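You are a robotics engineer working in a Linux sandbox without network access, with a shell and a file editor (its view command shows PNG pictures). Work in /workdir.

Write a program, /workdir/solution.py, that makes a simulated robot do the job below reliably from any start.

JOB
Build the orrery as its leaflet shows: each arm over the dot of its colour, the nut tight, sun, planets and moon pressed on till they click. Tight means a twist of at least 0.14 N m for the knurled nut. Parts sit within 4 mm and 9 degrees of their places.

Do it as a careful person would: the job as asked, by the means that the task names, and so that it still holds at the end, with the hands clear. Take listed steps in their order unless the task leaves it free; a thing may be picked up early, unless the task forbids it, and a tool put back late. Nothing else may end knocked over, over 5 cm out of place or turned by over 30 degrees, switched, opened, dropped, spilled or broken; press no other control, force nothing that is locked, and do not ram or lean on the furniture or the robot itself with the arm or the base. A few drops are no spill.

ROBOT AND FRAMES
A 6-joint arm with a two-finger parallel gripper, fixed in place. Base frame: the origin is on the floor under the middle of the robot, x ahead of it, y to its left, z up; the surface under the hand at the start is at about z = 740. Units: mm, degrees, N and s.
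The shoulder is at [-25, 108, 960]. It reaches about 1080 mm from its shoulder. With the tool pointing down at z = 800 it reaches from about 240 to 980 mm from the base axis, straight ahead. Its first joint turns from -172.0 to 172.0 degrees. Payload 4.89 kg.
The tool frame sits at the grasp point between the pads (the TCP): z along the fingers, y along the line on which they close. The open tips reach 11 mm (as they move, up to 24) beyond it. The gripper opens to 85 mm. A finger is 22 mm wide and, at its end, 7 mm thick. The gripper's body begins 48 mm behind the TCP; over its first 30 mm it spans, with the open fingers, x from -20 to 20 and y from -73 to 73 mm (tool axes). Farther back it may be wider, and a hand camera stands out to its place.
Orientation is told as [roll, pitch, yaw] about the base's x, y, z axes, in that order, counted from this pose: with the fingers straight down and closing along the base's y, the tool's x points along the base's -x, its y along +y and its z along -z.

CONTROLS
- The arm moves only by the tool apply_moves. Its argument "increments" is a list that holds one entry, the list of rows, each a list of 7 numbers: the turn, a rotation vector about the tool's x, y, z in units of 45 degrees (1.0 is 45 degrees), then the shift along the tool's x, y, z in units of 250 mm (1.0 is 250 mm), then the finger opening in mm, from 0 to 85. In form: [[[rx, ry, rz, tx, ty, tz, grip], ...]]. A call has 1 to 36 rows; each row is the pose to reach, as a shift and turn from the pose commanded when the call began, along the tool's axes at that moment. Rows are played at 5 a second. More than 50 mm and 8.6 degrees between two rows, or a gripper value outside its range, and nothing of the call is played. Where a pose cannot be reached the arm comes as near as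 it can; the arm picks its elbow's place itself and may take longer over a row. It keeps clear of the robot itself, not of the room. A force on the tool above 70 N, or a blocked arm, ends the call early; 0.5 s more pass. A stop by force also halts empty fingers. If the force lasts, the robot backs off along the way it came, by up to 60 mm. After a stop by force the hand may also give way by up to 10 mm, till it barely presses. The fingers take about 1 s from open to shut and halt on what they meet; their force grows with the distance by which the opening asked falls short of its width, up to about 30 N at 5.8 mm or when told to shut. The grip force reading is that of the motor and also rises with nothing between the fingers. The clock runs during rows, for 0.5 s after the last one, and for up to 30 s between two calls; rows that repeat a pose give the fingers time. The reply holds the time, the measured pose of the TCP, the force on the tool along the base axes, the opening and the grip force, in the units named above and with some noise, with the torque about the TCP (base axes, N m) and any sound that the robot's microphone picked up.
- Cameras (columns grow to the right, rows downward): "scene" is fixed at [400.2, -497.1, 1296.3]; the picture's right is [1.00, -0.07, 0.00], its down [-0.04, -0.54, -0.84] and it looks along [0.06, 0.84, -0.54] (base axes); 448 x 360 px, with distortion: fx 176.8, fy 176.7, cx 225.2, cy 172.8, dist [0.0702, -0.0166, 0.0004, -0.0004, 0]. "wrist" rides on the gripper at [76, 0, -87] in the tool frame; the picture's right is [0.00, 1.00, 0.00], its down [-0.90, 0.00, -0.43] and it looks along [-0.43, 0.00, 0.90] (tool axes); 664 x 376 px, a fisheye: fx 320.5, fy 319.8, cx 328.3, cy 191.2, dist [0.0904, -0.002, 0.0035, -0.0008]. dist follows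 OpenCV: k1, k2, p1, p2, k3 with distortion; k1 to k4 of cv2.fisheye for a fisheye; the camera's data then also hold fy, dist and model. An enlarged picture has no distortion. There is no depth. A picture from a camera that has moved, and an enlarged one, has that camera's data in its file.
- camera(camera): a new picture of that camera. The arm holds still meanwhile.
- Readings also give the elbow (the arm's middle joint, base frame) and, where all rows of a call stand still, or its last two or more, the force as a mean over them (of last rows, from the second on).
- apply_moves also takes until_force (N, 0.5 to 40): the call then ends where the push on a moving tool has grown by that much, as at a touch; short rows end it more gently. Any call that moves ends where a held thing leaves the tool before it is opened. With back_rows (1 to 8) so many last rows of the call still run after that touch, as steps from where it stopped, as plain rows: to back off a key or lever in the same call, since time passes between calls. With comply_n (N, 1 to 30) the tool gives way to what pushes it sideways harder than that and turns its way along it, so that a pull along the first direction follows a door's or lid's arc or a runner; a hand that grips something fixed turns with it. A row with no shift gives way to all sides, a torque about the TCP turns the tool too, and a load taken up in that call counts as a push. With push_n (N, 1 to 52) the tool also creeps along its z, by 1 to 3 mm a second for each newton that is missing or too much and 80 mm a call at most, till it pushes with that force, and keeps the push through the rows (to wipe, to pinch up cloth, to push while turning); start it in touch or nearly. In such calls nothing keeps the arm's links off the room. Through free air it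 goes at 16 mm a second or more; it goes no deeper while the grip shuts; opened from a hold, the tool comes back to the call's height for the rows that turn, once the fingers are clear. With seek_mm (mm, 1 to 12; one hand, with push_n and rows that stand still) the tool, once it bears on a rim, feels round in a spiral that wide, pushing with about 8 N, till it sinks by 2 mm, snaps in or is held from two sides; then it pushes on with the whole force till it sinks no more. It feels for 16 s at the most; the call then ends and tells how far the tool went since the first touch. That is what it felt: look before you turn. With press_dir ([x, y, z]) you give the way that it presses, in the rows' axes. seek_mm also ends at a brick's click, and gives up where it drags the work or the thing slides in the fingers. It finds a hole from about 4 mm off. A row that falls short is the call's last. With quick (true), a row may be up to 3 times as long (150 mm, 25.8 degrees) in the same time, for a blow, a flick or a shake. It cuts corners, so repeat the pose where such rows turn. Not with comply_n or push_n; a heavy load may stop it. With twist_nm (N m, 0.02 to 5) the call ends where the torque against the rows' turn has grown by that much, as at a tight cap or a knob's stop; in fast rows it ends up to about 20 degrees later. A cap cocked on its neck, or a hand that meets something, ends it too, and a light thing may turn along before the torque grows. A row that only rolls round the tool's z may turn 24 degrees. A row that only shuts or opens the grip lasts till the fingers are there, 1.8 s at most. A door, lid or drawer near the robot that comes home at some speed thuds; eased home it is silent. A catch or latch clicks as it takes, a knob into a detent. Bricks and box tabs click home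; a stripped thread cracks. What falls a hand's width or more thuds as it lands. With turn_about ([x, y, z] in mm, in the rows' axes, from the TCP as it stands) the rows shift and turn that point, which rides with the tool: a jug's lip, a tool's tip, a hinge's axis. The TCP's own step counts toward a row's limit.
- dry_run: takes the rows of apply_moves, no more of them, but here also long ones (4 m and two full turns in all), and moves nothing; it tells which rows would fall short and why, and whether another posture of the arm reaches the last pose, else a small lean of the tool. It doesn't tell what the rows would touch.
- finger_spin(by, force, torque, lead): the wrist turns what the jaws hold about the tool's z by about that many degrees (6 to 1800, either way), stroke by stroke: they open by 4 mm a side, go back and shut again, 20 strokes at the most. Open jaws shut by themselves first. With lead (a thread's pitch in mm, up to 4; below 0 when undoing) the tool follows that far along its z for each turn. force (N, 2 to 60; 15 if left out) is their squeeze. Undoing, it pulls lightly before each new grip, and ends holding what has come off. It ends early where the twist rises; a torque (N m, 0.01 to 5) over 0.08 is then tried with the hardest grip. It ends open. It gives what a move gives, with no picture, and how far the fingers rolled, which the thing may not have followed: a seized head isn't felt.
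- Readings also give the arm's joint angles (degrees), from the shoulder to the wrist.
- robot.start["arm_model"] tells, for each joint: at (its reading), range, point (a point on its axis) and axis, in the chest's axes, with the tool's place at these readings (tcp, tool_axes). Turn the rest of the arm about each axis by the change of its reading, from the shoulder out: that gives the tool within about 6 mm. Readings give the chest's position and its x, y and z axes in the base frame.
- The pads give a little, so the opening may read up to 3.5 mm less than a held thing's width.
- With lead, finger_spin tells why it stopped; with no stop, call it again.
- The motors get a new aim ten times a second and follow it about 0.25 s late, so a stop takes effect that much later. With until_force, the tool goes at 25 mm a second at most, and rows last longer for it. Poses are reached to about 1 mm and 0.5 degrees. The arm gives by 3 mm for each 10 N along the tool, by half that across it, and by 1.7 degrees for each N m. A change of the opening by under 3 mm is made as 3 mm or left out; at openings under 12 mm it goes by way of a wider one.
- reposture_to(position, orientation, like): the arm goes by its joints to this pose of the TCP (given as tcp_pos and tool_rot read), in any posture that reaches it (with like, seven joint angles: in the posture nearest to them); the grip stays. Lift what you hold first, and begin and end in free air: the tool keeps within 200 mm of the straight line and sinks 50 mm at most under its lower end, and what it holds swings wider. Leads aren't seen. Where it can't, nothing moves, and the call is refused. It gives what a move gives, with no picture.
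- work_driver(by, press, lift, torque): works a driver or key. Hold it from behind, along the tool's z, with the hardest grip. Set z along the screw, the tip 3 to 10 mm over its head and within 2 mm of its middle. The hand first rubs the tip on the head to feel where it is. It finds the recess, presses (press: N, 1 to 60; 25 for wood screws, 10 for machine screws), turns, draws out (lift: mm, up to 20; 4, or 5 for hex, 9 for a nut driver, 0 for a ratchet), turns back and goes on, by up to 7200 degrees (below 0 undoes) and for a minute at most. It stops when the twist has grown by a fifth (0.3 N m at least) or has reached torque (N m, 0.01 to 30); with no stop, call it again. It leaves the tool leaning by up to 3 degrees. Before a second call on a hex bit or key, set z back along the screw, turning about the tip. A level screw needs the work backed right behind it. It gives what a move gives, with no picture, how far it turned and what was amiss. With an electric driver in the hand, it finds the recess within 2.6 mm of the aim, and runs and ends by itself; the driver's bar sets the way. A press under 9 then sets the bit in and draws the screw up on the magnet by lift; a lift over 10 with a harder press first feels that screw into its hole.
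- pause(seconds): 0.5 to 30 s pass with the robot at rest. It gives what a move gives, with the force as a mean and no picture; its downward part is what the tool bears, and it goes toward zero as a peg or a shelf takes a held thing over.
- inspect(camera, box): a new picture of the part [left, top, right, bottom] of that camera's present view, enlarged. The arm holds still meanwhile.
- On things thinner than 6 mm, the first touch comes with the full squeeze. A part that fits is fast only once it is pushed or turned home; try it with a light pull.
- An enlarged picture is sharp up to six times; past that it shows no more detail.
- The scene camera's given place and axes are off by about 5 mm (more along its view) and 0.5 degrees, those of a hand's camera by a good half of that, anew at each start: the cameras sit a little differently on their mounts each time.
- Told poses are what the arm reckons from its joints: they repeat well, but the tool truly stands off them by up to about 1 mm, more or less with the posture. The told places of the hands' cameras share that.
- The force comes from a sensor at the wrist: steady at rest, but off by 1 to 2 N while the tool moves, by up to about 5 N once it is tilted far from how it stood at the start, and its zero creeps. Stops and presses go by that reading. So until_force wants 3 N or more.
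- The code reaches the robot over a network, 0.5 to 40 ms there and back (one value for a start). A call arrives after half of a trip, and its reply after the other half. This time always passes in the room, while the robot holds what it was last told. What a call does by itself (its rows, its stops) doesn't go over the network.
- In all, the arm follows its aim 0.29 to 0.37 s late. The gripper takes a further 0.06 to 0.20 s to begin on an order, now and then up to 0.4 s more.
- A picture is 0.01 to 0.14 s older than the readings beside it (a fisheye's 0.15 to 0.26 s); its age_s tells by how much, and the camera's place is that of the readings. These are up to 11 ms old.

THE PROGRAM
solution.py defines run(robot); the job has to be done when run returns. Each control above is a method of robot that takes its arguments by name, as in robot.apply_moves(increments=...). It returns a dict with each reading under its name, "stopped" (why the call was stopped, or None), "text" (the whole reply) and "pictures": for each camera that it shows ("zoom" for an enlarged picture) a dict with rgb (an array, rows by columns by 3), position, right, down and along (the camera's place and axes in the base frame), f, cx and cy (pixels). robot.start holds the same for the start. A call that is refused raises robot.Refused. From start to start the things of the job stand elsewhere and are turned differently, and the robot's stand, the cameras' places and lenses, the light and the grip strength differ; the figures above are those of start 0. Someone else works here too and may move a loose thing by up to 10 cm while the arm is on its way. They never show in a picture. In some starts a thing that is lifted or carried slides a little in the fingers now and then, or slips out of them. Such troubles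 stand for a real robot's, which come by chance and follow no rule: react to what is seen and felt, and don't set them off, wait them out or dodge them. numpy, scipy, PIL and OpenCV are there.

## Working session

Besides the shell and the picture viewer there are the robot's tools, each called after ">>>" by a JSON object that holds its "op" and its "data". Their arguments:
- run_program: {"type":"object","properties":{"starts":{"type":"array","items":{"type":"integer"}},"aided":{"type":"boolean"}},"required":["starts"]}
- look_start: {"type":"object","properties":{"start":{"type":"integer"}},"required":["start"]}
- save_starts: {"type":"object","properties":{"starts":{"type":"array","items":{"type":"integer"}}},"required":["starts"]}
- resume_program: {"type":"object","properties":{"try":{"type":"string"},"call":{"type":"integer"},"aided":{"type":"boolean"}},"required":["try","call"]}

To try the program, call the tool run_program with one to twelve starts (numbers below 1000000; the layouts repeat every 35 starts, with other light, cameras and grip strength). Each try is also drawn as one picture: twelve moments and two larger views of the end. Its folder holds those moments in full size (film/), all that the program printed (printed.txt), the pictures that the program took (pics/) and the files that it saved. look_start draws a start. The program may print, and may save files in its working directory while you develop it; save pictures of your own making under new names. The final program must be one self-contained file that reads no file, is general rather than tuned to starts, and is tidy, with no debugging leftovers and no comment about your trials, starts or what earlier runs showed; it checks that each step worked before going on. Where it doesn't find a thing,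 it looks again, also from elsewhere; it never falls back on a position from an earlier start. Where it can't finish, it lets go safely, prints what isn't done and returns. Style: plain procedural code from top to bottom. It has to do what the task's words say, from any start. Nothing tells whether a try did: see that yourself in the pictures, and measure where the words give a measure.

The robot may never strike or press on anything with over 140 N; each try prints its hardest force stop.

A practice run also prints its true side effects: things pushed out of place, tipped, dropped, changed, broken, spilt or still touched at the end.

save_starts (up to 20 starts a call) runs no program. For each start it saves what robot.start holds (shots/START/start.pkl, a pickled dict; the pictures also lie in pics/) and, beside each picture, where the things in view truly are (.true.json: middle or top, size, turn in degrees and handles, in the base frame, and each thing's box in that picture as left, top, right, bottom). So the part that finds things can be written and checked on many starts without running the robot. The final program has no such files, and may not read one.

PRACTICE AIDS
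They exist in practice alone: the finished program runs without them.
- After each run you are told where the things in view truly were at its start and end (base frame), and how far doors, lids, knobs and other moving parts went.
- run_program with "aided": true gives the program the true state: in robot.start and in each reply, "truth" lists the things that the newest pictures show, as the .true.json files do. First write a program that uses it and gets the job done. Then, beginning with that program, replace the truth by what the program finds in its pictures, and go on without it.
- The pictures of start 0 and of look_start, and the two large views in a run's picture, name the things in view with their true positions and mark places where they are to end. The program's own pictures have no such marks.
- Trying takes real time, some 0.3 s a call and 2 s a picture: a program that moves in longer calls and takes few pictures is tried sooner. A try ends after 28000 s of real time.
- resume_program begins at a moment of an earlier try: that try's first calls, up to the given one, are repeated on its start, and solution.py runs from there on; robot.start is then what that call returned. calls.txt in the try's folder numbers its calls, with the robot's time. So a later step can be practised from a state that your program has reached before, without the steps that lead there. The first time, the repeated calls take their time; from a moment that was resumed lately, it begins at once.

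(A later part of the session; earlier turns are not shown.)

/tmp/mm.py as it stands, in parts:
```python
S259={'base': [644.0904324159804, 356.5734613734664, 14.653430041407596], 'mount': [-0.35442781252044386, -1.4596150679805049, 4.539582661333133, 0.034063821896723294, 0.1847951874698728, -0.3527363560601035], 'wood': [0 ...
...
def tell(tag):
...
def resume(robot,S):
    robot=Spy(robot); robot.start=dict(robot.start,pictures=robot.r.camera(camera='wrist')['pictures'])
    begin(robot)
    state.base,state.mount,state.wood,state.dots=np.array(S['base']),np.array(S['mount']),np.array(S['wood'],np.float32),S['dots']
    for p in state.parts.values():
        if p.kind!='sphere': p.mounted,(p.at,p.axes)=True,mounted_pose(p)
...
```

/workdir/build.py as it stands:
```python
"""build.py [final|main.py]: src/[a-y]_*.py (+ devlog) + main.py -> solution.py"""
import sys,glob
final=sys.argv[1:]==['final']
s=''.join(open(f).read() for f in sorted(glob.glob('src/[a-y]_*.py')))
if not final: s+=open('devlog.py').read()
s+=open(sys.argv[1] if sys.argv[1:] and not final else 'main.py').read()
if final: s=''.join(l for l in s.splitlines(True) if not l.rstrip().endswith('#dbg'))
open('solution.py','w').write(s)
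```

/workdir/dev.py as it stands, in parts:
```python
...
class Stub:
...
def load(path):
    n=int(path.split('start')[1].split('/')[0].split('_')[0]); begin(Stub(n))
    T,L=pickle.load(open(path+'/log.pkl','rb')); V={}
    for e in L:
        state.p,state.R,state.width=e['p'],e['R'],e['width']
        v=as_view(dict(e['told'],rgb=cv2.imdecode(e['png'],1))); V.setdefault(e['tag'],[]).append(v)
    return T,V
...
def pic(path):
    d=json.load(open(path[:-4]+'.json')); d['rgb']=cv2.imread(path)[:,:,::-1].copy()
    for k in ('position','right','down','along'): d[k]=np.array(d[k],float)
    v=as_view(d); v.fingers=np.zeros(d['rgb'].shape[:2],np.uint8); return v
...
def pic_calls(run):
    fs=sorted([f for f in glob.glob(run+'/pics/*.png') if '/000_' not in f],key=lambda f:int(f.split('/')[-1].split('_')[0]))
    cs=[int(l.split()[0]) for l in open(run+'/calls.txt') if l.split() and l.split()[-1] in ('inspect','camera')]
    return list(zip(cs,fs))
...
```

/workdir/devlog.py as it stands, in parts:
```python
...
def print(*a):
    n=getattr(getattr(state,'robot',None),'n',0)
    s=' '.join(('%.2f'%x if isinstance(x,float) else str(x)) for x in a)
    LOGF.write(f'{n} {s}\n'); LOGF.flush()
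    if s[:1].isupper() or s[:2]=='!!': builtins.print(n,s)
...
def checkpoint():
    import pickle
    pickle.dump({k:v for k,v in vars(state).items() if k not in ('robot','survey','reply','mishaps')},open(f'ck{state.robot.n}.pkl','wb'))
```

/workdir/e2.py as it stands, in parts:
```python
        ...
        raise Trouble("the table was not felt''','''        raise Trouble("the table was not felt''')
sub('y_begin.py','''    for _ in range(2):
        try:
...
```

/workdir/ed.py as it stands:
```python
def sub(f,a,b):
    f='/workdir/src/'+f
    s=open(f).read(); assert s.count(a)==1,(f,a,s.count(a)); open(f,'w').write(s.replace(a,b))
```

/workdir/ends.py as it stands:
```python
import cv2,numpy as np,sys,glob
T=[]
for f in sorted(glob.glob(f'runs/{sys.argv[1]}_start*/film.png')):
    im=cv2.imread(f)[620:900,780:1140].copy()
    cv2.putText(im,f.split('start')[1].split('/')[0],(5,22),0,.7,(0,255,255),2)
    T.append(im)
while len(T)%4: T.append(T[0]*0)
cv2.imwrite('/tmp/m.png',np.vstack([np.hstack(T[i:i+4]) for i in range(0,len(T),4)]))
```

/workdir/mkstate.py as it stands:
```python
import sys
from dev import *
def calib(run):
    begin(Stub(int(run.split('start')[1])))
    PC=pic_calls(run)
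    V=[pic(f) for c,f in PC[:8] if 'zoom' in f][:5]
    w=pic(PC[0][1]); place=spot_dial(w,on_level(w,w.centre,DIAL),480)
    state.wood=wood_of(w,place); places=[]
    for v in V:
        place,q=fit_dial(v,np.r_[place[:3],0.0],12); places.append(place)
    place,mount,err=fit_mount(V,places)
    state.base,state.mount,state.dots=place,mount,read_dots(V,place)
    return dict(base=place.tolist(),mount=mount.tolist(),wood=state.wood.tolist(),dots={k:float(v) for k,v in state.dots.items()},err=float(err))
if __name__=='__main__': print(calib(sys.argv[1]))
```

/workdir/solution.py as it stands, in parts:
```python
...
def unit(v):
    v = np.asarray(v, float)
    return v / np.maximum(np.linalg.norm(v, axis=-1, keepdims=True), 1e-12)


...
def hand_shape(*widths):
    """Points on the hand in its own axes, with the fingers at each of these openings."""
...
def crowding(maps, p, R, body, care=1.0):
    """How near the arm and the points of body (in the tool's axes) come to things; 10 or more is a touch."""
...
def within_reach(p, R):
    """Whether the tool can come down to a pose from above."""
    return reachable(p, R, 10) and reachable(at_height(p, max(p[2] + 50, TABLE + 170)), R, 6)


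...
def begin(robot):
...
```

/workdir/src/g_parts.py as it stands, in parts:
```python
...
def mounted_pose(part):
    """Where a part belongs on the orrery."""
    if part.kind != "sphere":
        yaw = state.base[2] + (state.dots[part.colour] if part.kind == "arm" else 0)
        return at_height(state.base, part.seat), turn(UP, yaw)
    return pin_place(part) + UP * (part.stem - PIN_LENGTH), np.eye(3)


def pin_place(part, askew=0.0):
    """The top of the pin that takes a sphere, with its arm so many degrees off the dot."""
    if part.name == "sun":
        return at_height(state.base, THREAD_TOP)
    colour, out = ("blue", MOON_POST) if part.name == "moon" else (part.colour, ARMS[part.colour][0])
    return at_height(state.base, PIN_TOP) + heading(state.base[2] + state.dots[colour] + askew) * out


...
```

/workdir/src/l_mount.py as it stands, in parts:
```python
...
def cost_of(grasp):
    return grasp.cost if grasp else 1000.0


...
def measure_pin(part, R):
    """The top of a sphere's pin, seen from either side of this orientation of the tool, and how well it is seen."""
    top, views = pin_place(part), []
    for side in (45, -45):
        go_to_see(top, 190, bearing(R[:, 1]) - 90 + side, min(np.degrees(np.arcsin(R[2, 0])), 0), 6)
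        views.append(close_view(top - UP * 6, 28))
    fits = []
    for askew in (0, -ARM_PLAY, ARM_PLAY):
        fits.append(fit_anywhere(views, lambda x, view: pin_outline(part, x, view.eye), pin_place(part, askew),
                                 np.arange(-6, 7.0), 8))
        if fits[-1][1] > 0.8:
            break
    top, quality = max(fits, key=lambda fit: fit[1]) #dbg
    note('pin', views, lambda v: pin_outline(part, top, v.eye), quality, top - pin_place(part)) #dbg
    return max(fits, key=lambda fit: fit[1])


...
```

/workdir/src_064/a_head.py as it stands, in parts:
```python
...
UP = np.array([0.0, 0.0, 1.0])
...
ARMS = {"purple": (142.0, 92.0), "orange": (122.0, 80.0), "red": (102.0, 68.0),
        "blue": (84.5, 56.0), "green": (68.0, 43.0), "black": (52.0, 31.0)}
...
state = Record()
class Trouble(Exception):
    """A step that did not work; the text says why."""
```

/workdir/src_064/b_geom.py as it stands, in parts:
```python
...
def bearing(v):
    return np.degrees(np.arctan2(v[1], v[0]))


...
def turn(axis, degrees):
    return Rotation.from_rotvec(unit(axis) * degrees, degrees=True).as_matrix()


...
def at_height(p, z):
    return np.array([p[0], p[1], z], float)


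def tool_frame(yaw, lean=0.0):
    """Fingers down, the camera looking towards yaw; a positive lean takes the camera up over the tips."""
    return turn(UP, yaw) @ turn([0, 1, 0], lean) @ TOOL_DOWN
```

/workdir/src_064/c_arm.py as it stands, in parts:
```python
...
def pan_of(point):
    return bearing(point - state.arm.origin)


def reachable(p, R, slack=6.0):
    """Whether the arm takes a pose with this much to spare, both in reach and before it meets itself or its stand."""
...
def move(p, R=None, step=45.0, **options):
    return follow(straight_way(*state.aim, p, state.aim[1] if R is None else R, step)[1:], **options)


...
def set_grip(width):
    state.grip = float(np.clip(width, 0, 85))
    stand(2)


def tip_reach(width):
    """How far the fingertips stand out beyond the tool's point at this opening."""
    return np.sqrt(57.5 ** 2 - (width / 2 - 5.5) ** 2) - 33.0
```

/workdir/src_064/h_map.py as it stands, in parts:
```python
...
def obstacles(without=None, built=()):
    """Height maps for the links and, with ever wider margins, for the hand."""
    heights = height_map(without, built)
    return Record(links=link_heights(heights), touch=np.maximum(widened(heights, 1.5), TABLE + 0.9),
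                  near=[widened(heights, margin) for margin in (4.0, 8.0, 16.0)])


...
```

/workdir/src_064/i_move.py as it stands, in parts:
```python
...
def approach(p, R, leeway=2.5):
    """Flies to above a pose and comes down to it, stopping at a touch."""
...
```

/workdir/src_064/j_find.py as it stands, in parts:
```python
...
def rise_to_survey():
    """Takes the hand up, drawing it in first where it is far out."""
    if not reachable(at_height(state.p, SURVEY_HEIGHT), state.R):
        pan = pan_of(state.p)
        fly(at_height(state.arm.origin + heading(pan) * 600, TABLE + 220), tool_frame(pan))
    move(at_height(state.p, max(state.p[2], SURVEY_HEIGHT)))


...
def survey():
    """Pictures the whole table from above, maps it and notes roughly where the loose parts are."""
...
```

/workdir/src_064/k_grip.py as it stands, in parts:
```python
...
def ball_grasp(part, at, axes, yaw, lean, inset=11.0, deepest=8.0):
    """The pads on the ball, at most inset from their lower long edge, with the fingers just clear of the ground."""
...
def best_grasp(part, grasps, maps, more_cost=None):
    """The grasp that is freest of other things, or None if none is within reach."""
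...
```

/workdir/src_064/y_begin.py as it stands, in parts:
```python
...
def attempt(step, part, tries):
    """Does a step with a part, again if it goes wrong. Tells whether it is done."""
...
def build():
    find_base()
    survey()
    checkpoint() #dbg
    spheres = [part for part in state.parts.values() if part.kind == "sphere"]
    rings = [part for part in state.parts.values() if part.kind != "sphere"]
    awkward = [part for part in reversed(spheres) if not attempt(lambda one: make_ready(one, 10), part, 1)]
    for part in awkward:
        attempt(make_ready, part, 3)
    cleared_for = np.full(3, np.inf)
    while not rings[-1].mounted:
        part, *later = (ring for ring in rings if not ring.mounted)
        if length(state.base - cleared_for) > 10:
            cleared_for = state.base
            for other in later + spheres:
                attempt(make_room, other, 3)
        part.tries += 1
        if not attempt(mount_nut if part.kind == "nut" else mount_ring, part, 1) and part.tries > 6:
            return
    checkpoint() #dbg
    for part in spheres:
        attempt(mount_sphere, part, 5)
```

```bash
cd /workdir && cat >> src/l_mount.py <<'E'
# ---------------------------------------------------------------- taking up the arms' play

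def centre_arm(planet):
    """Turns an arm to the middle of its dot by closing the fingers round its planet, just short of a grip."""
    at, axes = mounted_pose(planet)
    out = bearing(at - at_height(state.base, 0))
    grasps = [ball_grasp(planet, at, axes, out + side, lean) for side in (0, 180) for lean in (0, 18, -18)]
    grasp = best_grasp(planet, grasps, obstacles(planet))
    if cost_of(grasp) > 10:
        raise Trouble("there is no room to centre its arm")
    state.grip = planet.width + 28
    approach(grasp.p, grasp.R)
    set_grip(planet.width + 1)
    gap = state.width - planet.width
    set_grip(planet.width + 14)
    move(state.p + UP * 50)
    if gap > 3.5:
        raise Trouble("its arm did not turn to the middle of the dot")


def level_arms(planet):
    """Levels the stack of arms, which tips towards the long ones, by a touch on this planet on the other side."""
    at = mounted_pose(planet)[0]
    p, R = at + UP * (planet.radius + tip_reach(0)), tool_frame(pan_of(at))
    state.grip = 0.0
    approach(p + UP * 16, R)
    felt = not move(p - UP * 12, R, step=3, until_force=6)
    move(p + UP * 40, step=6)
    if not felt:
        raise Trouble("it was not felt on its pin")


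E
PYTHONPATH=. python3 - <<'E'
from ed import sub
sub('y_begin.py','''        attempt(mount_sphere, part, 5)
''','''        attempt(mount_sphere, part, 5)
    for planet in (state.parts[f"{colour} planet"] for colour in ARMS):
        if planet.mounted:
            attempt(centre_arm, planet, 2)
    if state.parts["red planet"].mounted:
        attempt(level_arms, state.parts["red planet"], 2)
''')
E
cat > m_level2.py <<'E'
def swing_post(part, degrees):
    """Test only: swings a bare arm by its collar."""
    at = pin_place(part, degrees) - UP * 10
    R = tool_frame(bearing(at - at_height(state.base, 0))); R = R if reachable(at + UP*20, R) else turn(UP,180) @ R
    state.grip = 50.; approach(at + UP * (tip_reach(12) - 5), R); set_grip(13); print('swing', state.width, state.force); set_grip(40); move(state.p + UP * 50)
def run(robot):
    resume(robot,S259); survey(); checkpoint(); P=state.parts
    for p in [p for p in P.values() if p.kind=='sphere']:
        if p.name=='orange planet': swing_post(p, 4.0); tell('swung orange')
        if p.name=='purple planet': swing_post(p, -4.4); tell('swung purple')
        attempt(mount_sphere,p,3)
    move(state.p+UP*60); tell('mounted')
    for c in ARMS: attempt(centre_arm,P[c+' planet'],2); tell('centred '+c)
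    attempt(level_arms,P['red planet'],2); rise_to_survey(); tell('end')
E
cat m_common.py m_level2.py > /tmp/mm.py; python3 build.py /tmp/mm.py
```

```text
(no output)
```

>>> {"op": "resume_program", "data": {"try": "065_start259", "call": 416, "aided": true}}

```text
start 259: the program ran to its end; ended at 1918 s after 345 calls; force stops 0; side effects: none; picture: runs/069_start259/film.png
truly, at the start (base frame, mm): orrery base middle [644.0, 357.0, 812.0], turned -45.0 degrees; gear wheel middle [669.0, 197.0, 745.0], turned -26.0 degrees; purple arm middle [535.0, 158.0, 786.0], turned -44.0 degrees; orange arm middle [511.0, 580.0, 780.0], turned 31.0 degrees; red arm middle [420.0, 598.0, 774.0], turned 52.0 degrees; blue arm middle [489.0, 449.0, 768.0], turned 51.0 degrees; green arm middle [576.0, 461.0, 762.0], turned 45.0 degrees; black arm middle [483.0, 307.0, 756.0], turned -70.0 degrees; purple planet middle [761.0, 259.0, 755.0], turned -108.0 degrees; orange planet middle [826.0, 394.0, 753.0], turned -158.0 degrees; red planet middle [970.0, 287.0, 747.0], turned -29.0 degrees; blue planet middle [698.0, 457.0, 749.0], turned 54.0 degrees; white moon middle [788.0, 356.0, 746.0], turned -39.0 degrees; green planet middle [905.0, 159.0, 748.0], turned -5.0 degrees; knurled nut middle [585.0, 557.0, 746.0], turned -128.0 degrees; yellow sun middle [814.0, 306.0, 756.0], turned 95.0 degrees
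truly, at the end (base frame, mm): orrery base middle [644.0, 356.0, 812.0], turned -45.0 degrees; gear wheel middle [644.0, 356.0, 785.0], turned -168.0 degrees; purple arm middle [663.0, 423.0, 836.0], turned 74.0 degrees; orange arm middle [686.0, 314.0, 841.0], turned -45.0 degrees; red arm middle [596.0, 343.0, 848.0], turned -165.0 degrees; blue arm middle [697.0, 371.0, 853.0], turned 15.0 degrees; green arm middle [621.0, 380.0, 860.0], turned 135.0 degrees; black arm middle [638.0, 332.0, 866.0], turned -104.0 degrees; purple planet middle [683.0, 493.0, 889.0], turned 135.0 degrees; orange planet middle [731.0, 269.0, 892.0], turned 140.0 degrees; red planet middle [546.0, 330.0, 887.0], turned -176.0 degrees; blue planet middle [727.0, 378.0, 887.0], turned -164.0 degrees; white moon middle [757.0, 387.0, 881.0], turned 22.0 degrees; green planet middle [596.0, 405.0, 889.0], turned 34.0 degrees; black planet middle [631.0, 306.0, 886.0], turned 89.0 degrees; knurled nut middle [644.0, 356.0, 869.0], turned 165.0 degrees
196 TELL swung orange base [644.0, 357.0, 812.0] -45.00 nut [[863.0, 875.0], 167.0, 0] gear [[780.0, 790.0], 0]
239 TELL swung purple base [644.0, 356.0, 812.0] -45.00 nut [[863.0, 875.0], 166.0, 0] gear [[780.0, 790.0], 0]
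303 TELL mounted base [644.0, 356.0, 812.0] -45.00 nut [[863.0, 875.0], 165.0, 0] gear [[780.0, 790.0], 0]
309 TELL centred purple base [644.0, 356.0, 812.0] -45.00 nut [[863.0, 875.0], 165.0, 0] gear [[780.0, 790.0], 0]
315 TELL centred orange base [644.0, 356.0, 812.0] -45.00 nut [[863.0, 875.0], 165.0, 0] gear [[780.0, 790.0], 0]
321 TELL centred red base [644.0, 356.0, 812.0] -45.00 nut [[863.0, 875.0], 165.0, 0] gear [[780.0, 790.0], 0]
327 TELL centred blue base [644.0, 356.0, 812.0] -45.00 nut [[863.0, 875.0], 165.0, 0] gear [[780.0, 790.0], 0]
333 TELL centred green base [644.0, 356.0, 812.0] -45.00 nut [[863.0, 875.0], 165.0, 0] gear [[780.0, 790.0], 0]
339 TELL centred black base [644.0, 356.0, 812.0] -45.00 nut [[863.0, 875.0], 165.0, 0] gear [[780.0, 790.0], 0]
344 TELL end base [644.0, 356.0, 812.0] -45.00 nut [[863.0, 875.0], 165.0, 0] gear [[780.0, 790.0], 0]
```

```bash
cd /workdir && cp final_064.py solution.py; grep -E -A2 "TELL" runs/069_start259/log.txt | grep -v -E "^--|see |ready" | sed 's/ base \[.*//' | cut -c1-260 | tail -48; grep -E " (swing|see pin) " runs/069_start259/log.txt; grep -E "press|sway" runs/069_start259/log.txt | grep snap | cut -c1-100
```

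```text
196 TELL swung orange
196    arms purple 0/0/836 orange 3/0/842 red 3/0/848 blue 2/2/852 green 2/1/860 black -1/0/866
196     black [-0.3  0.6  0.8]=1.0 green [-1.3 -0.9 -0.2]=1.6 moon [-0.3  5.1 -3.2]=6.0 blue [ 0.2  4.1 -2.7]=4.9 red [ 1.6 -4.8  0.8]=5.1 
239 TELL swung purple
239    arms purple -4/1/836 orange -1/2/840 red -1/2/849 blue -1/2/853 green -1/1/861 black -1/1/866
239     black [-0.3 -0.4 -0.2]=0.6 green [0.7 0.1 1.8]=1.9 moon [ 1.7 -2.9 -2.2]=4.0 blue [ 1.2 -2.9 -1.7]=3.6 red [ 0.6 -0.8  2.8]=3.0 orange [ 0.2 -3.8 -4.2]=5.7 
303 TELL mounted
303    arms purple -3/1/835 orange 0/2/841 red 0/2/850 blue 0/2/852 green 0/0/861 black 0/0/866
303     black [-0.3 -0.4  0.8]=1.0 green [-0.3  0.1  0.8]=0.9 moon [ 1.7 -0.9 -3.2]=3.7 blue [ 1.2 -0.9 -2.7]=3.1 red [ 1.6 -1.8  2.8]=3.7 orange [ 2.2 -0.8 -3.2]=3.9 purple [ 8.3 -1.5 -1.2]=8.5 
309 TELL centred purple
309    arms purple -1/1/835 orange 2/1/841 red 2/1/849 blue 2/2/852 green 2/0/860 black 1/0/866
309     black [ 1.7 -0.4  0.8]=1.9 green [-2.3 -1.9  0.8]=3.1 moon [-0.3  4.1 -3.2]=5.2 blue [ 0.2  3.1 -2.7]=4.1 red [ 2.6 -4.8  1.8]=5.7 orange [ 4.2  3.2 -1.2]=5.4 purple [ 1.3  0.5 -1.2]=1.9 
315 TELL centred orange
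315    arms purple -1/0/836 orange 0/1/841 red 0/1/849 blue 0/2/853 green 0/0/860 black 1/0/866
315     black [ 0.7 -0.4  0.8]=1.1 green [-0.3  0.1  0.8]=0.9 moon [ 0.7  0.1 -2.2]=2.3 blue [ 1.2  0.1 -1.7]=2.1 red [ 0.6 -1.8  1.8]=2.6 orange [ 1.2 -0.8 -2.2]=2.6 purple [ 1.3 -0.5 -0.2]=1.4 
321 TELL centred red
321    arms purple -1/0/836 orange 0/1/841 red -1/1/849 blue -1/2/853 green -1/0/860 black 0/0/866
321     black [ 0.7 -0.4  0.8]=1.1 green [-0.3  0.1  0.8]=0.9 moon [ 1.7 -0.9 -3.2]=3.7 blue [ 1.2 -0.9 -1.7]=2.3 red [0.6 0.2 1.8]=1.9 orange [ 1.2 -0.8 -2.2]=2.6 purple [ 2.3 -0.5 -0.2]=2.4 
327 TELL centred blue
327    arms purple -1/0/836 orange 0/1/841 red -1/1/849 blue -1/2/853 green 0/0/860 black 0/0/866
327     black [ 0.7 -0.4  0.8]=1.1 green [-0.3  0.1  0.8]=0.9 moon [ 1.7 -0.9 -3.2]=3.7 blue [ 1.2 -0.9 -1.7]=2.3 red [0.6 0.2 1.8]=1.9 orange [ 1.2 -0.8 -2.2]=2.6 purple [ 2.3 -0.5 -0.2]=2.4 
333 TELL centred green
333    arms purple -1/0/836 orange 0/1/841 red -1/1/849 blue -1/2/853 green 0/0/860 black 0/0/866
333     black [ 0.7 -0.4  0.8]=1.1 green [-0.3  0.1  0.8]=0.9 moon [ 1.7 -0.9 -3.2]=3.7 blue [ 1.2 -0.9 -1.7]=2.3 red [0.6 0.2 1.8]=1.9 orange [ 1.2 -0.8 -2.2]=2.6 purple [ 2.3 -0.5 -0.2]=2.4 
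339 TELL centred black
339    arms purple -1/0/836 orange 0/1/841 red -1/1/849 blue -1/2/853 green 0/0/860 black 0/0/866
339     black [ 0.7 -0.4  0.8]=1.1 green [-0.3  0.1  0.8]=0.9 moon [ 1.7 -0.9 -3.2]=3.7 blue [ 1.2 -0.9 -1.7]=2.3 red [0.6 0.2 1.8]=1.9 orange [ 1.2 -0.8 -2.2]=2.6 purple [ 2.3 -0.5 -0.2]=2.4 
344 TELL end
344    arms purple -1/0/836 orange 0/1/841 red 0/1/848 blue 0/2/853 green 0/0/860 black 1/0/866
344     black [ 0.7 -0.4  0.8]=1.1 green [-0.3  0.1  0.8]=0.9 moon [ 0.7  1.1 -3.2]=3.4 blue [ 1.2  0.1 -1.7]=2.1 red [ 0.6 -0.8  0.8]=1.3 orange [ 1.2 -0.8 -1.2]=1.8 purple [ 1.3 -0.5 -0.2]=1.4 
44 see pin 0.96 [-3.1  0.7 -2. ]
84 see pin 0.98 [ 0.1  0.1 -0.7]
110 see pin 0.97 [ 0.5  0.6 -1.7]
139 see pin 0.90 [ 0.6  0.5 -3.1]
175 see pin 0.91 [1.5 0.4 1.7]
193 swing 13.30 [ 0.4 -1.4  0.3]
210 see pin 0.98 [ 5.   5.2 -0.6]
236 swing 12.90 [ 0.5 -1.1  0.2]
252 see pin 0.81 [ 8.3 -2.7 -0.4]
279 see pin 0.81 [-0.3 -0.1  0.1]
70 press 20 [ 1.6 -1.2 -2.7] [-0.4 -3.7 17.7] snap 0.41 0.00
96 press 14 [ 0.2  0.9 -2.7] [-0.7  0.2 10.7] snap 0.22 0.00
125 sway 20 [ 3.   0.4 -7.6] [ 7.   1.  19.7] snap
161 press 20 [ 2.6  0.4 -4.5] [ 3.2 -0.1 17.4] snap 0.50 0.00
189 sway 20 [-3.5 -0.9 -7.8] [-6.5 -3.3 19.4] snap
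264 press 14 [ 0.9  2.7 -7. ] [0.7 1.7 8.6] snap 0.32 0.00
300 press 20 [-0.3  0.2 -1.7] [-0.9 -1.8 18.5] snap 0.40 0.00
```

```bash
cd /workdir && sed -i 's/if fits\[-1\]\[1\] > 0.8:/if fits[-1][1] > 0.9:/' src/l_mount.py && cat > t_final.py <<'E'
from mkstate import *
import dev
run='runs/065_start266'; calib(run); pc=dict(pic_calls(run)); part=state.parts['purple planet']
dev.go_to_see=lambda *a:None
for a,b in ((683,685),(707,709),(730,732),(753,755),(776,778)):
    Q=[pic(pc[a]),pic(pc[b])]; dev.close_view=lambda *a:Q.pop(0)
    print(a,measure_pin(part,tool_frame(0)))
rng=np.random.default_rng(1); worst=[]
for n in range(35):
    T={t['name']:t for t in json.load(open(f'shots/{n}/pics/000_scene.true.json'))['things']}; b=T['orrery base']
    for k in range(3):
        begin(Stub(n)); c=np.array(b['centre'],float)
        c=c+[0,100,-100][k]*unit(at_height(c-state.arm.origin,0))
        state.base=np.array([c[0],c[1],b['yaw']]); state.dots=dict(purple=120,orange=0,red=-120,blue=60,green=180,black=-60)
        state.corner=state.base[:2]-720; state.clutter=np.zeros((720,720),np.float32); state.slopes=np.full((720,720),np.inf,np.float32)
        for p in state.parts.values(): p.mounted,(p.at,p.axes)=True,mounted_pose(p)
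        C=[]
        for col in ARMS:
            pl=state.parts[col+' planet']; at,axes=mounted_pose(pl); out=bearing(at-at_height(state.base,0))
            g=best_grasp(pl,[ball_grasp(pl,at,axes,out+s,l) for s in (0,180) for l in (0,18,-18)],obstacles(pl))
            C.append((cost_of(g),crowding(obstacles(pl),g.p,g.R,hand_shape(round(pl.width+28))) if g else -1))
        pl=state.parts['red planet']; at=pl.at; p,R=at+UP*(pl.radius+tip_reach(0)),tool_frame(pan_of(at))
        worst.append((n,k,*np.max(C,0),within_reach(p-UP*12,R),crowding(obstacles(pl),p-UP*12,R,hand_shape(0))))
W=np.array(worst,float); print('max',W.max(0),'min',W.min(0)); print(W[(W[:,2]>4)|(W[:,3]>3)|(W[:,4]==0)])
E
python3 t_final.py; python3 build.py final && python3 lint.py; diff final_064.py solution.py
```

```text
683 (array([767.88, 339.52, 880.87]), np.float64(0.984375))
707 (array([767.63, 339.58, 880.61]), np.float64(0.984375))
730 (array([767.62, 339.46, 881.38]), np.float64(0.984375))
753 (array([767.6 , 339.22, 880.66]), np.float64(0.7578125))
776 (array([767.9 , 339.21, 879.66]), np.float64(0.8359375))
max [  34.      2.   1000.      0.41    1.      1.48] min [0.   0.   1.55 0.   0.   1.47]
[[   1.      1.   1000.      0.      1.      1.47]
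 [   6.      1.   1000.      0.41    1.      1.47]
 [  22.      1.      3.57    0.41    0.      1.47]
 [  30.      1.   1000.      0.      1.      1.47]]
unused top ['run'] dups []
dial_outline unused ['view'] undefined [] shadows []
attrs never read {'blur'}
2301 lines; >120: 0 >130: 0
   ? 2246 print(f"Setting down: {trouble}.")
   ? 2261 print(f"{part.name.capitalize()}: {trouble}.")
   ? 2299 print(f"Stopped: {trouble}.")
   ? 2301 print("Not mounted: " + ", ".join(missing) + "." if missing else "The orrery is built.")
718,719c718,719
< def pin_place(part):
<     """The top of the pin that takes a sphere."""
---
> def pin_place(part, askew=0.0):
>     """The top of the pin that takes a sphere, with its arm so many degrees off the dot."""
723c723
<     return at_height(state.base, PIN_TOP) + heading(state.base[2] + state.dots[colour]) * out
---
>     return at_height(state.base, PIN_TOP) + heading(state.base[2] + state.dots[colour] + askew) * out
1967a1968
> ARM_PLAY = 4.5              # How far an arm can turn either way on the column.
2085,2086c2086,2092
<     top, quality = fit_anywhere(views, lambda x, view: pin_outline(part, x, view.eye), top, np.arange(-6, 7.0), 8)
<     return top, quality
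---
>     fits = []
>     for askew in (0, -ARM_PLAY, ARM_PLAY):
>         fits.append(fit_anywhere(views, lambda x, view: pin_outline(part, x, view.eye), pin_place(part, askew),
>                                  np.arange(-6, 7.0), 8))
>         if fits[-1][1] > 0.9:
>             break
>     return max(fits, key=lambda fit: fit[1])
2187a2194,2225
> # ---------------------------------------------------------------- taking up the arms' play
> 
> def centre_arm(planet):
>     """Turns an arm to the middle of its dot by closing the fingers round its planet, just short of a grip."""
>     at, axes = mounted_pose(planet)
>     out = bearing(at - at_height(state.base, 0))
>     grasps = [ball_grasp(planet, at, axes, out + side, lean) for side in (0, 180) for lean in (0, 18, -18)]
>     grasp = best_grasp(planet, grasps, obstacles(planet))
>     if cost_of(grasp) > 10:
>         raise Trouble("there is no room to centre its arm")
>     state.grip = planet.width + 28
>     approach(grasp.p, grasp.R)
>     set_grip(planet.width + 1)
>     gap = state.width - planet.width
>     set_grip(planet.width + 14)
>     move(state.p + UP * 50)
>     if gap > 3.5:
>         raise Trouble("its arm did not turn to the middle of the dot")
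> 
> 
> def level_arms(planet):
>     """Levels the stack of arms, which tips towards the long ones, by a touch on this planet on the other side."""
>     at = mounted_pose(planet)[0]
>     p, R = at + UP * (planet.radius + tip_reach(0)), tool_frame(pan_of(at))
>     state.grip = 0.0
>     approach(p + UP * 16, R)
>     felt = not move(p - UP * 12, R, step=3, until_force=6)
>     move(p + UP * 40, step=6)
>     if not felt:
>         raise Trouble("it was not felt on its pin")
> 
> 
2247a2286,2290
>     for planet in (state.parts[f"{colour} planet"] for colour in ARMS):
>         if planet.mounted:
>             attempt(centre_arm, planet, 2)
>     if state.parts["red planet"].mounted:
>         attempt(level_arms, state.parts["red planet"], 2)
```

```bash
cd /workdir && sed -i 's/for side in (0, 180) for lean in (0, 18, -18)\]/for side in (0, 180) for lean in (0, 18, -18, -32)]/' src/l_mount.py && python3 t_final.py | tail -4; python3 build.py final && python3 lint.py && cp solution.py final_070.py && rm -rf src_070 && cp -r src src_070
```

```text
[[   1.      1.   1000.      0.      1.      1.47]
 [   6.      1.   1000.      0.41    1.      1.47]
 [  22.      1.      3.57    0.41    0.      1.47]
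 [  30.      1.   1000.      0.      1.      1.47]]
unused top ['run'] dups []
dial_outline unused ['view'] undefined [] shadows []
attrs never read {'blur'}
2301 lines; >120: 0 >130: 0
   ? 2246 print(f"Setting down: {trouble}.")
   ? 2261 print(f"{part.name.capitalize()}: {trouble}.")
   ? 2299 print(f"Stopped: {trouble}.")
   ? 2301 print("Not mounted: " + ", ".join(missing) + "." if missing else "The orrery is built.")
```

>>> {"op": "run_program", "data": {"starts": [270,272,274,277,279,281,286,301]}}

```text
start 270: the program ran to its end; ended at 1678 s after 646 calls; force stops 0; side effects: none; picture: runs/070_start270/film.png
truly, at the start (base frame, mm): orrery base middle [686.0, 240.0, 812.0], turned -45.0 degrees; gear wheel middle [981.0, 50.0, 745.0], turned 40.0 degrees; purple arm middle [690.0, 453.0, 786.0], turned -69.0 degrees; orange arm middle [506.0, 435.0, 780.0], turned 73.0 degrees; red arm middle [362.0, 364.0, 774.0], turned 82.0 degrees; blue arm middle [493.0, 290.0, 768.0], turned -54.0 degrees; green arm middle [548.0, 82.0, 762.0], turned -36.0 degrees; black arm middle [615.0, 361.0, 756.0], turned -146.0 degrees; purple planet middle [755.0, 40.0, 767.0], turned 1.0 degrees; orange planet middle [849.0, 152.0, 764.0], turned -133.0 degrees; red planet middle [802.0, 298.0, 747.0], turned -110.0 degrees; blue planet middle [730.0, -1.0, 749.0], turned -50.0 degrees; white moon middle [735.0, 121.0, 746.0], turned 66.0 degrees; green planet middle [675.0, 100.0, 748.0], turned -141.0 degrees; black planet middle [993.0, 199.0, 746.0], turned -39.0 degrees; knurled nut middle [901.0, 267.0, 746.0], turned 97.0 degrees
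truly, at the end (base frame, mm): orrery base middle [686.0, 241.0, 812.0], turned -45.0 degrees; gear wheel middle [686.0, 240.0, 785.0], turned 135.0 degrees; purple arm middle [705.0, 308.0, 836.0], turned 74.0 degrees; orange arm middle [728.0, 197.0, 841.0], turned -45.0 degrees; red arm middle [638.0, 227.0, 848.0], turned -165.0 degrees; blue arm middle [740.0, 254.0, 853.0], turned 15.0 degrees; green arm middle [663.0, 264.0, 860.0], turned 135.0 degrees; black arm middle [679.0, 217.0, 866.0], turned -106.0 degrees; purple planet middle [724.0, 377.0, 889.0], turned -100.0 degrees; orange planet middle [772.0, 153.0, 892.0], turned -75.0 degrees; red planet middle [588.0, 213.0, 887.0], turned 117.0 degrees; blue planet middle [769.0, 262.0, 887.0], turned -66.0 degrees; green planet middle [638.0, 289.0, 888.0], turned -61.0 degrees; black planet middle [671.0, 191.0, 886.0], turned 40.0 degrees; knurled nut middle [686.0, 241.0, 869.0], turned 89.0 degrees; yellow sun middle [686.0, 241.0, 898.0], turned 42.0 degrees
Orange planet: it is hemmed in, so others go first.
Red planet: the fingers did not close on the red planet.
The orrery is built.

start 272: the program ran to its end; ended at 1918 s after 743 calls; force stops 0; side effects: none; picture: runs/070_start272/film.png
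truly, at the start (base frame, mm): orrery base middle [687.0, 324.0, 812.0], turned -39.0 degrees; gear wheel middle [992.0, 117.0, 745.0], turned 30.0 degrees; purple arm middle [424.0, 248.0, 786.0], turned -64.0 degrees; orange arm middle [477.0, 509.0, 780.0], turned 36.0 degrees; red arm middle [457.0, 616.0, 774.0], turned 8.0 degrees; blue arm middle [479.0, 431.0, 768.0], turned 45.0 degrees; green arm middle [745.0, 490.0, 762.0], turned -39.0 degrees; black arm middle [600.0, 474.0, 756.0], turned 112.0 degrees; purple planet middle [728.0, 98.0, 755.0], turned 7.0 degrees; orange planet middle [762.0, 36.0, 752.0], turned 101.0 degrees; red planet middle [823.0, 195.0, 759.0], turned -17.0 degrees; blue planet middle [633.0, 201.0, 749.0], turned 177.0 degrees; white moon middle [489.0, 283.0, 746.0], turned 112.0 degrees; green planet middle [872.0, 274.0, 748.0], turned -142.0 degrees; knurled nut middle [825.0, 398.0, 746.0], turned 98.0 degrees; yellow sun middle [742.0, 232.0, 756.0], turned -134.0 degrees
truly, at the end (base frame, mm): orrery base middle [686.0, 323.0, 812.0], turned -38.0 degrees; gear wheel middle [686.0, 323.0, 785.0], turned -96.0 degrees; purple arm middle [695.0, 393.0, 836.0], turned 82.0 degrees; orange arm middle [732.0, 285.0, 841.0], turned -40.0 degrees; red arm middle [640.0, 305.0, 848.0], turned -158.0 degrees; blue arm middle [738.0, 343.0, 853.0], turned 21.0 degrees; green arm middle [661.0, 344.0, 860.0], turned 142.0 degrees; black arm middle [683.0, 299.0, 866.0], turned -99.0 degrees; purple planet middle [705.0, 464.0, 889.0], turned -15.0 degrees; orange planet middle [781.0, 244.0, 891.0], turned 40.0 degrees; red planet middle [592.0, 285.0, 887.0], turned -53.0 degrees; blue planet middle [766.0, 354.0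, 887.0], turned 96.0 degrees; green planet middle [633.0, 366.0, 889.0], turned -61.0 degrees; black planet middle [678.0, 272.0, 886.0], turned 35.0 degrees; knurled nut middle [686.0, 323.0, 869.0], turned 100.0 degrees; yellow sun middle [686.0, 323.0, 898.0], turned -151.0 degrees
Red planet: it is hemmed in, so others go first.
Black planet: it is hemmed in, so others go first.
The orrery is built.

start 274: the program ran to its end; ended at 2442 s after 935 calls; force stops 0; side effects: none; picture: runs/070_start274/film.png
truly, at the start (base frame, mm): orrery base middle [686.0, 241.0, 812.0], turned -45.0 degrees; gear wheel middle [614.0, 115.0, 745.0], turned -128.0 degrees; purple arm middle [505.0, 355.0, 786.0], turned 142.0 degrees; orange arm middle [520.0, 497.0, 780.0], turned -136.0 degrees; red arm middle [333.0, 381.0, 774.0], turned 34.0 degrees; blue arm middle [424.0, 179.0, 768.0], turned -84.0 degrees; green arm middle [675.0, 489.0, 762.0], turned -122.0 degrees; black arm middle [751.0, 367.0, 756.0], turned 50.0 degrees; purple planet middle [890.0, 171.0, 767.0], turned 171.0 degrees; orange planet middle [800.0, -30.0, 753.0], turned -49.0 degrees; red planet middle [802.0, 188.0, 759.0], turned 161.0 degrees; blue planet middle [731.0, 1.0, 749.0], turned 174.0 degrees; white moon middle [592.0, 62.0, 746.0], turned -88.0 degrees; green planet middle [798.0, 282.0, 748.0], turned -117.0 degrees; black planet middle [881.0, 255.0, 746.0], turned 120.0 degrees; knurled nut middle [549.0, 192.0, 746.0], turned -74.0 degrees
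truly, at the end (base frame, mm): orrery base middle [685.0, 241.0, 812.0], turned -44.0 degrees; gear wheel middle [684.0, 241.0, 785.0], turned 15.0 degrees; purple arm middle [704.0, 308.0, 836.0], turned 74.0 degrees; orange arm middle [727.0, 198.0, 841.0], turned -45.0 degrees; red arm middle [637.0, 228.0, 848.0], turned -166.0 degrees; blue arm middle [739.0, 255.0, 853.0], turned 15.0 degrees; green arm middle [662.0, 264.0, 860.0], turned 135.0 degrees; black arm middle [679.0, 217.0, 866.0], turned -105.0 degrees; purple planet middle [723.0, 378.0, 889.0], turned -167.0 degrees; orange planet middle [771.0, 153.0, 892.0], turned -28.0 degrees; red planet middle [586.0, 215.0, 887.0], turned -73.0 degrees; blue planet middle [767.0, 263.0, 887.0], turned -167.0 degrees; green planet middle [637.0, 289.0, 889.0], turned -136.0 degrees; black planet middle [672.0, 191.0, 886.0], turned 120.0 degrees; knurled nut middle [685.0, 241.0, 869.0], turned 164.0 degrees; yellow sun middle [685.0, 241.0, 898.0], turned -156.0 degrees
Sun: it is hemmed in, so others go first.
Red planet: it is hemmed in, so others go first.
Orange planet: the orange planet did not click.
Orange planet: the orange planet did not click.
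Orange planet: the orange planet did not click.
Orange planet: the orange planet did not click.
The orrery is built.

start 277: the program ran to its end; ended at 1996 s after 769 calls; force stops 0; side effects: none; picture: runs/070_start277/film.png
truly, at the start (base frame, mm): orrery base middle [606.0, 317.0, 812.0], turned -45.0 degrees; gear wheel middle [490.0, 131.0, 745.0], turned 101.0 degrees; purple arm middle [464.0, 450.0, 786.0], turned 52.0 degrees; orange arm middle [375.0, 298.0, 780.0], turned -8.0 degrees; red arm middle [367.0, 627.0, 774.0], turned -7.0 degrees; blue arm middle [446.0, 572.0, 768.0], turned -139.0 degrees; green arm middle [591.0, 504.0, 762.0], turned 139.0 degrees; black arm middle [493.0, 235.0, 756.0], turned 50.0 degrees; purple planet middle [938.0, 137.0, 755.0], turned 160.0 degrees; orange planet middle [692.0, 54.0, 755.0], turned -85.0 degrees; red planet middle [496.0, 150.0, 756.0], turned 40.0 degrees; white moon middle [596.0, 177.0, 746.0], turned -99.0 degrees; green planet middle [622.0, 86.0, 748.0], turned -152.0 degrees; black planet middle [830.0, 283.0, 746.0], turned -136.0 degrees; knurled nut middle [650.0, 59.0, 746.0], turned 127.0 degrees; yellow sun middle [867.0, 107.0, 756.0], turned -122.0 degrees
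truly, at the end (base frame, mm): orrery base middle [606.0, 317.0, 812.0], turned -45.0 degrees; gear wheel middle [605.0, 317.0, 785.0], turned -47.0 degrees; purple arm middle [623.0, 384.0, 836.0], turned 75.0 degrees; orange arm middle [648.0, 273.0, 841.0], turned -46.0 degrees; red arm middle [558.0, 303.0, 848.0], turned -165.0 degrees; blue arm middle [659.0, 331.0, 853.0], turned 15.0 degrees; green arm middle [582.0, 340.0, 860.0], turned 136.0 degrees; black arm middle [599.0, 293.0, 866.0], turned -105.0 degrees; purple planet middle [642.0, 454.0, 889.0], turned -163.0 degrees; orange planet middle [692.0, 228.0, 891.0], turned -27.0 degrees; red planet middle [508.0, 289.0, 887.0], turned -87.0 degrees; blue planet middle [688.0, 339.0, 887.0], turned 179.0 degrees; white moon middle [719.0, 347.0, 881.0], turned 124.0 degrees; green planet middle [557.0, 365.0, 889.0], turned -88.0 degrees; black planet middle [592.0, 267.0, 886.0], turned 126.0 degrees; knurled nut middle [606.0, 317.0, 869.0], turned 51.0 degrees
Orange planet: it is hemmed in, so others go first.
Orange planet: the orange planet is no longer in the fingers.
Nut: the nut is no longer in the fingers.
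Moon: the fingers did not close on the moon.
The orrery is built.

start 279: the program ran to its end; ended at 1897 s after 722 calls; force stops 0; side effects: none; picture: runs/070_start279/film.png
truly, at the start (base frame, mm): orrery base middle [721.0, 205.0, 812.0], turned -45.0 degrees; gear wheel middle [531.0, 297.0, 745.0], turned 126.0 degrees; purple arm middle [664.0, 391.0, 786.0], turned 56.0 degrees; orange arm middle [524.0, 524.0, 780.0], turned 72.0 degrees; red arm middle [397.0, 244.0, 774.0], turned -24.0 degrees; blue arm middle [609.0, 486.0, 768.0], turned 51.0 degrees; green arm middle [860.0, 271.0, 762.0], turned 42.0 degrees; black arm middle [536.0, 185.0, 756.0], turned 162.0 degrees; purple planet middle [733.0, -40.0, 755.0], turned 58.0 degrees; orange planet middle [867.0, -75.0, 753.0], turned 146.0 degrees; red planet middle [732.0, 63.0, 747.0], turned 11.0 degrees; blue planet middle [595.0, 89.0, 749.0], turned -145.0 degrees; white moon middle [679.0, -17.0, 746.0], turned 146.0 degrees; green planet middle [945.0, 134.0, 760.0], turned 158.0 degrees; black planet middle [743.0, -117.0, 746.0], turned 39.0 degrees; knurled nut middle [1052.0, 94.0, 746.0], turned -107.0 degrees
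truly, at the end (base frame, mm): orrery base middle [721.0, 205.0, 812.0], turned -45.0 degrees; gear wheel middle [721.0, 205.0, 785.0], turned 18.0 degrees; purple arm middle [740.0, 273.0, 836.0], turned 75.0 degrees; orange arm middle [764.0, 163.0, 841.0], turned -45.0 degrees; red arm middle [673.0, 192.0, 848.0], turned -165.0 degrees; blue arm middle [775.0, 219.0, 853.0], turned 15.0 degrees; green arm middle [698.0, 228.0, 860.0], turned 135.0 degrees; black arm middle [715.0, 182.0, 866.0], turned -106.0 degrees; purple planet middle [759.0, 342.0, 889.0], turned 59.0 degrees; orange planet middle [808.0, 118.0, 892.0], turned -2.0 degrees; red planet middle [623.0, 178.0, 887.0], turned 69.0 degrees; blue planet middle [804.0, 227.0, 887.0], turned -136.0 degrees; green planet middle [673.0, 253.0, 888.0], turned -62.0 degrees; black planet middle [707.0, 155.0, 886.0], turned 40.0 degrees; knurled nut middle [721.0, 205.0, 869.0], turned -61.0 degrees; yellow sun middle [721.0, 205.0, 898.0], turned 64.0 degrees
Green planet: it is hemmed in, so others go first.
Nut: the nut is no longer in the fingers.
Red arm: the red arm is no longer in the fingers.
Nut: the nut is no longer in the fingers.
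The orrery is built.

start 281: the program ran to its end; ended at 1876 s after 716 calls; force stops 0; side effects: none; picture: runs/070_start281/film.png
truly, at the start (base frame, mm): orrery base middle [757.0, 311.0, 812.0], turned -45.0 degrees; gear wheel middle [731.0, 75.0, 745.0], turned 78.0 degrees; purple arm middle [737.0, 497.0, 786.0], turned 56.0 degrees; orange arm middle [507.0, 531.0, 780.0], turned 24.0 degrees; red arm middle [605.0, 640.0, 774.0], turned -64.0 degrees; blue arm middle [502.0, 405.0, 768.0], turned 37.0 degrees; green arm middle [822.0, 442.0, 762.0], turned 117.0 degrees; black arm middle [568.0, 199.0, 756.0], turned 61.0 degrees; purple planet middle [1045.0, 119.0, 755.0], turned 61.0 degrees; orange planet middle [891.0, 283.0, 753.0], turned 17.0 degrees; red planet middle [958.0, 339.0, 747.0], turned 86.0 degrees; green planet middle [815.0, 167.0, 748.0], turned 48.0 degrees; knurled nut middle [676.0, 189.0, 746.0], turned 147.0 degrees; yellow sun middle [696.0, 118.0, 756.0], turned -108.0 degrees; green candle middle [332.0, 474.0, 795.0], turned -45.0 degrees; green candle middle [375.0, 516.0, 795.0], turned -45.0 degrees
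truly, at the end (base frame, mm): orrery base middle [757.0, 311.0, 812.0], turned -45.0 degrees; gear wheel middle [757.0, 311.0, 785.0], turned -45.0 degrees; purple arm middle [775.0, 379.0, 836.0], turned 75.0 degrees; orange arm middle [798.0, 268.0, 841.0], turned -46.0 degrees; red arm middle [709.0, 298.0, 848.0], turned -165.0 degrees; blue arm middle [810.0, 325.0, 853.0], turned 15.0 degrees; green arm middle [734.0, 334.0, 860.0], turned 135.0 degrees; black arm middle [750.0, 287.0, 866.0], turned -105.0 degrees; purple planet middle [793.0, 448.0, 889.0], turned 82.0 degrees; orange planet middle [842.0, 223.0, 892.0], turned -137.0 degrees; red planet middle [659.0, 284.0, 887.0], turned -44.0 degrees; blue planet middle [839.0, 333.0, 887.0], turned -177.0 degrees; green planet middle [709.0, 359.0, 889.0], turned -50.0 degrees; black planet middle [743.0, 261.0, 886.0], turned -19.0 degrees; knurled nut middle [757.0, 311.0, 869.0], turned 86.0 degrees; yellow sun middle [757.0, 311.0, 898.0], turned -27.0 degrees
Purple planet: it is hemmed in, so others go first.
The orrery is built.

start 286: the program ran to its end; ended at 1909 s after 723 calls; force stops 0; side effects: none; picture: runs/070_start286/film.png
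truly, at the start (base frame, mm): orrery base middle [754.0, 292.0, 812.0], turned 49.0 degrees; gear wheel middle [1027.0, 14.0, 745.0], turned -169.0 degrees; purple arm middle [496.0, 283.0, 786.0], turned -134.0 degrees; orange arm middle [439.0, 408.0, 780.0], turned 49.0 degrees; red arm middle [439.0, 492.0, 774.0], turned 51.0 degrees; blue arm middle [519.0, 389.0, 768.0], turned 48.0 degrees; green arm middle [610.0, 376.0, 762.0], turned 62.0 degrees; black arm middle [574.0, 82.0, 756.0], turned -99.0 degrees; purple planet middle [795.0, 149.0, 755.0], turned -152.0 degrees; orange planet middle [802.0, -70.0, 753.0], turned 74.0 degrees; red planet middle [621.0, 158.0, 747.0], turned 67.0 degrees; blue planet middle [923.0, 247.0, 749.0], turned -138.0 degrees; white moon middle [951.0, 189.0, 746.0], turned 53.0 degrees; green planet middle [882.0, 216.0, 748.0], turned 111.0 degrees; black planet middle [567.0, 268.0, 746.0], turned -157.0 degrees; knurled nut middle [678.0, 431.0, 746.0], turned -152.0 degrees
truly, at the end (base frame, mm): orrery base middle [755.0, 292.0, 812.0], turned 49.0 degrees; gear wheel middle [755.0, 292.0, 785.0], turned -131.0 degrees; purple arm middle [686.0, 306.0, 836.0], turned 169.0 degrees; orange arm middle [794.0, 338.0, 841.0], turned 49.0 degrees; red arm middle [771.0, 246.0, 848.0], turned -71.0 degrees; blue arm middle [737.0, 345.0, 853.0], turned 109.0 degrees; green arm middle [733.0, 268.0, 860.0], turned -131.0 degrees; black arm middle [779.0, 287.0, 866.0], turned -12.0 degrees; purple planet middle [615.0, 321.0, 889.0], turned -137.0 degrees; orange planet middle [836.0, 385.0, 892.0], turned 9.0 degrees; red planet middle [788.0, 196.0, 887.0], turned 115.0 degrees; blue planet middle [727.0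, 374.0, 887.0], turned 161.0 degrees; white moon middle [717.0, 404.0, 881.0], turned -90.0 degrees; green planet middle [709.0, 241.0, 889.0], turned 11.0 degrees; black planet middle [805.0, 281.0, 886.0], turned -119.0 degrees; knurled nut middle [755.0, 292.0, 869.0], turned -180.0 degrees
Moon: the moon is no longer in the fingers.
Moon: the hand met something on its way down.
Moon: the hand met something on its way down.
Moon: the hand met something on its way down.
Moon: the moon is no longer in the fingers.
The orrery is built.

start 301: the program ran to its end; ended at 2101 s after 797 calls; force stops 0; side effects: none; picture: runs/070_start301/film.png
truly, at the start (base frame, mm): orrery base middle [721.0, 205.0, 812.0], turned -45.0 degrees; gear wheel middle [813.0, 292.0, 745.0], turned -136.0 degrees; purple arm middle [582.0, 315.0, 786.0], turned 38.0 degrees; orange arm middle [492.0, 202.0, 780.0], turned -65.0 degrees; red arm middle [505.0, 484.0, 774.0], turned 83.0 degrees; blue arm middle [620.0, 502.0, 768.0], turned -49.0 degrees; green arm middle [720.0, 365.0, 762.0], turned -44.0 degrees; black arm middle [643.0, 293.0, 756.0], turned -139.0 degrees; purple planet middle [645.0, 41.0, 755.0], turned -36.0 degrees; orange planet middle [827.0, -65.0, 753.0], turned -75.0 degrees; red planet middle [835.0, 342.0, 749.0], turned 157.0 degrees; blue planet middle [1003.0, 134.0, 761.0], turned -139.0 degrees; white moon middle [861.0, 136.0, 746.0], turned -136.0 degrees; green planet middle [746.0, 35.0, 748.0], turned -158.0 degrees; black planet middle [956.0, 142.0, 758.0], turned 14.0 degrees; knurled nut middle [747.0, -25.0, 746.0], turned 53.0 degrees
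truly, at the end (base frame, mm): orrery base middle [721.0, 205.0, 812.0], turned -45.0 degrees; gear wheel middle [721.0, 205.0, 785.0], turned 135.0 degrees; purple arm middle [740.0, 272.0, 836.0], turned 74.0 degrees; orange arm middle [764.0, 162.0, 841.0], turned -45.0 degrees; red arm middle [673.0, 192.0, 848.0], turned -165.0 degrees; blue arm middle [775.0, 219.0, 853.0], turned 15.0 degrees; green arm middle [698.0, 229.0, 860.0], turned 135.0 degrees; black arm middle [715.0, 182.0, 866.0], turned -105.0 degrees; purple planet middle [760.0, 342.0, 889.0], turned 129.0 degrees; orange planet middle [808.0, 118.0, 892.0], turned 33.0 degrees; red planet middle [623.0, 178.0, 887.0], turned -75.0 degrees; blue planet middle [804.0, 227.0, 887.0], turned -62.0 degrees; white moon middle [835.0, 235.0, 882.0], turned -65.0 degrees; green planet middle [673.0, 254.0, 888.0], turned 162.0 degrees; black planet middle [707.0, 155.0, 886.0], turned 8.0 degrees; knurled nut middle [721.0, 205.0, 869.0], turned -90.0 degrees
Red planet: the arm cannot get there.
Blue planet: it is hemmed in, so others go first.
Moon: the fingers did not close on the moon.
Black planet: it is hemmed in, so others go first.
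Green arm: the green arm is no longer in the fingers.
Orange planet: the orange planet did not click.
The orrery is built.
```

```bash
cd /workdir && python3 ends.py 070
```

```text
(no output)
```

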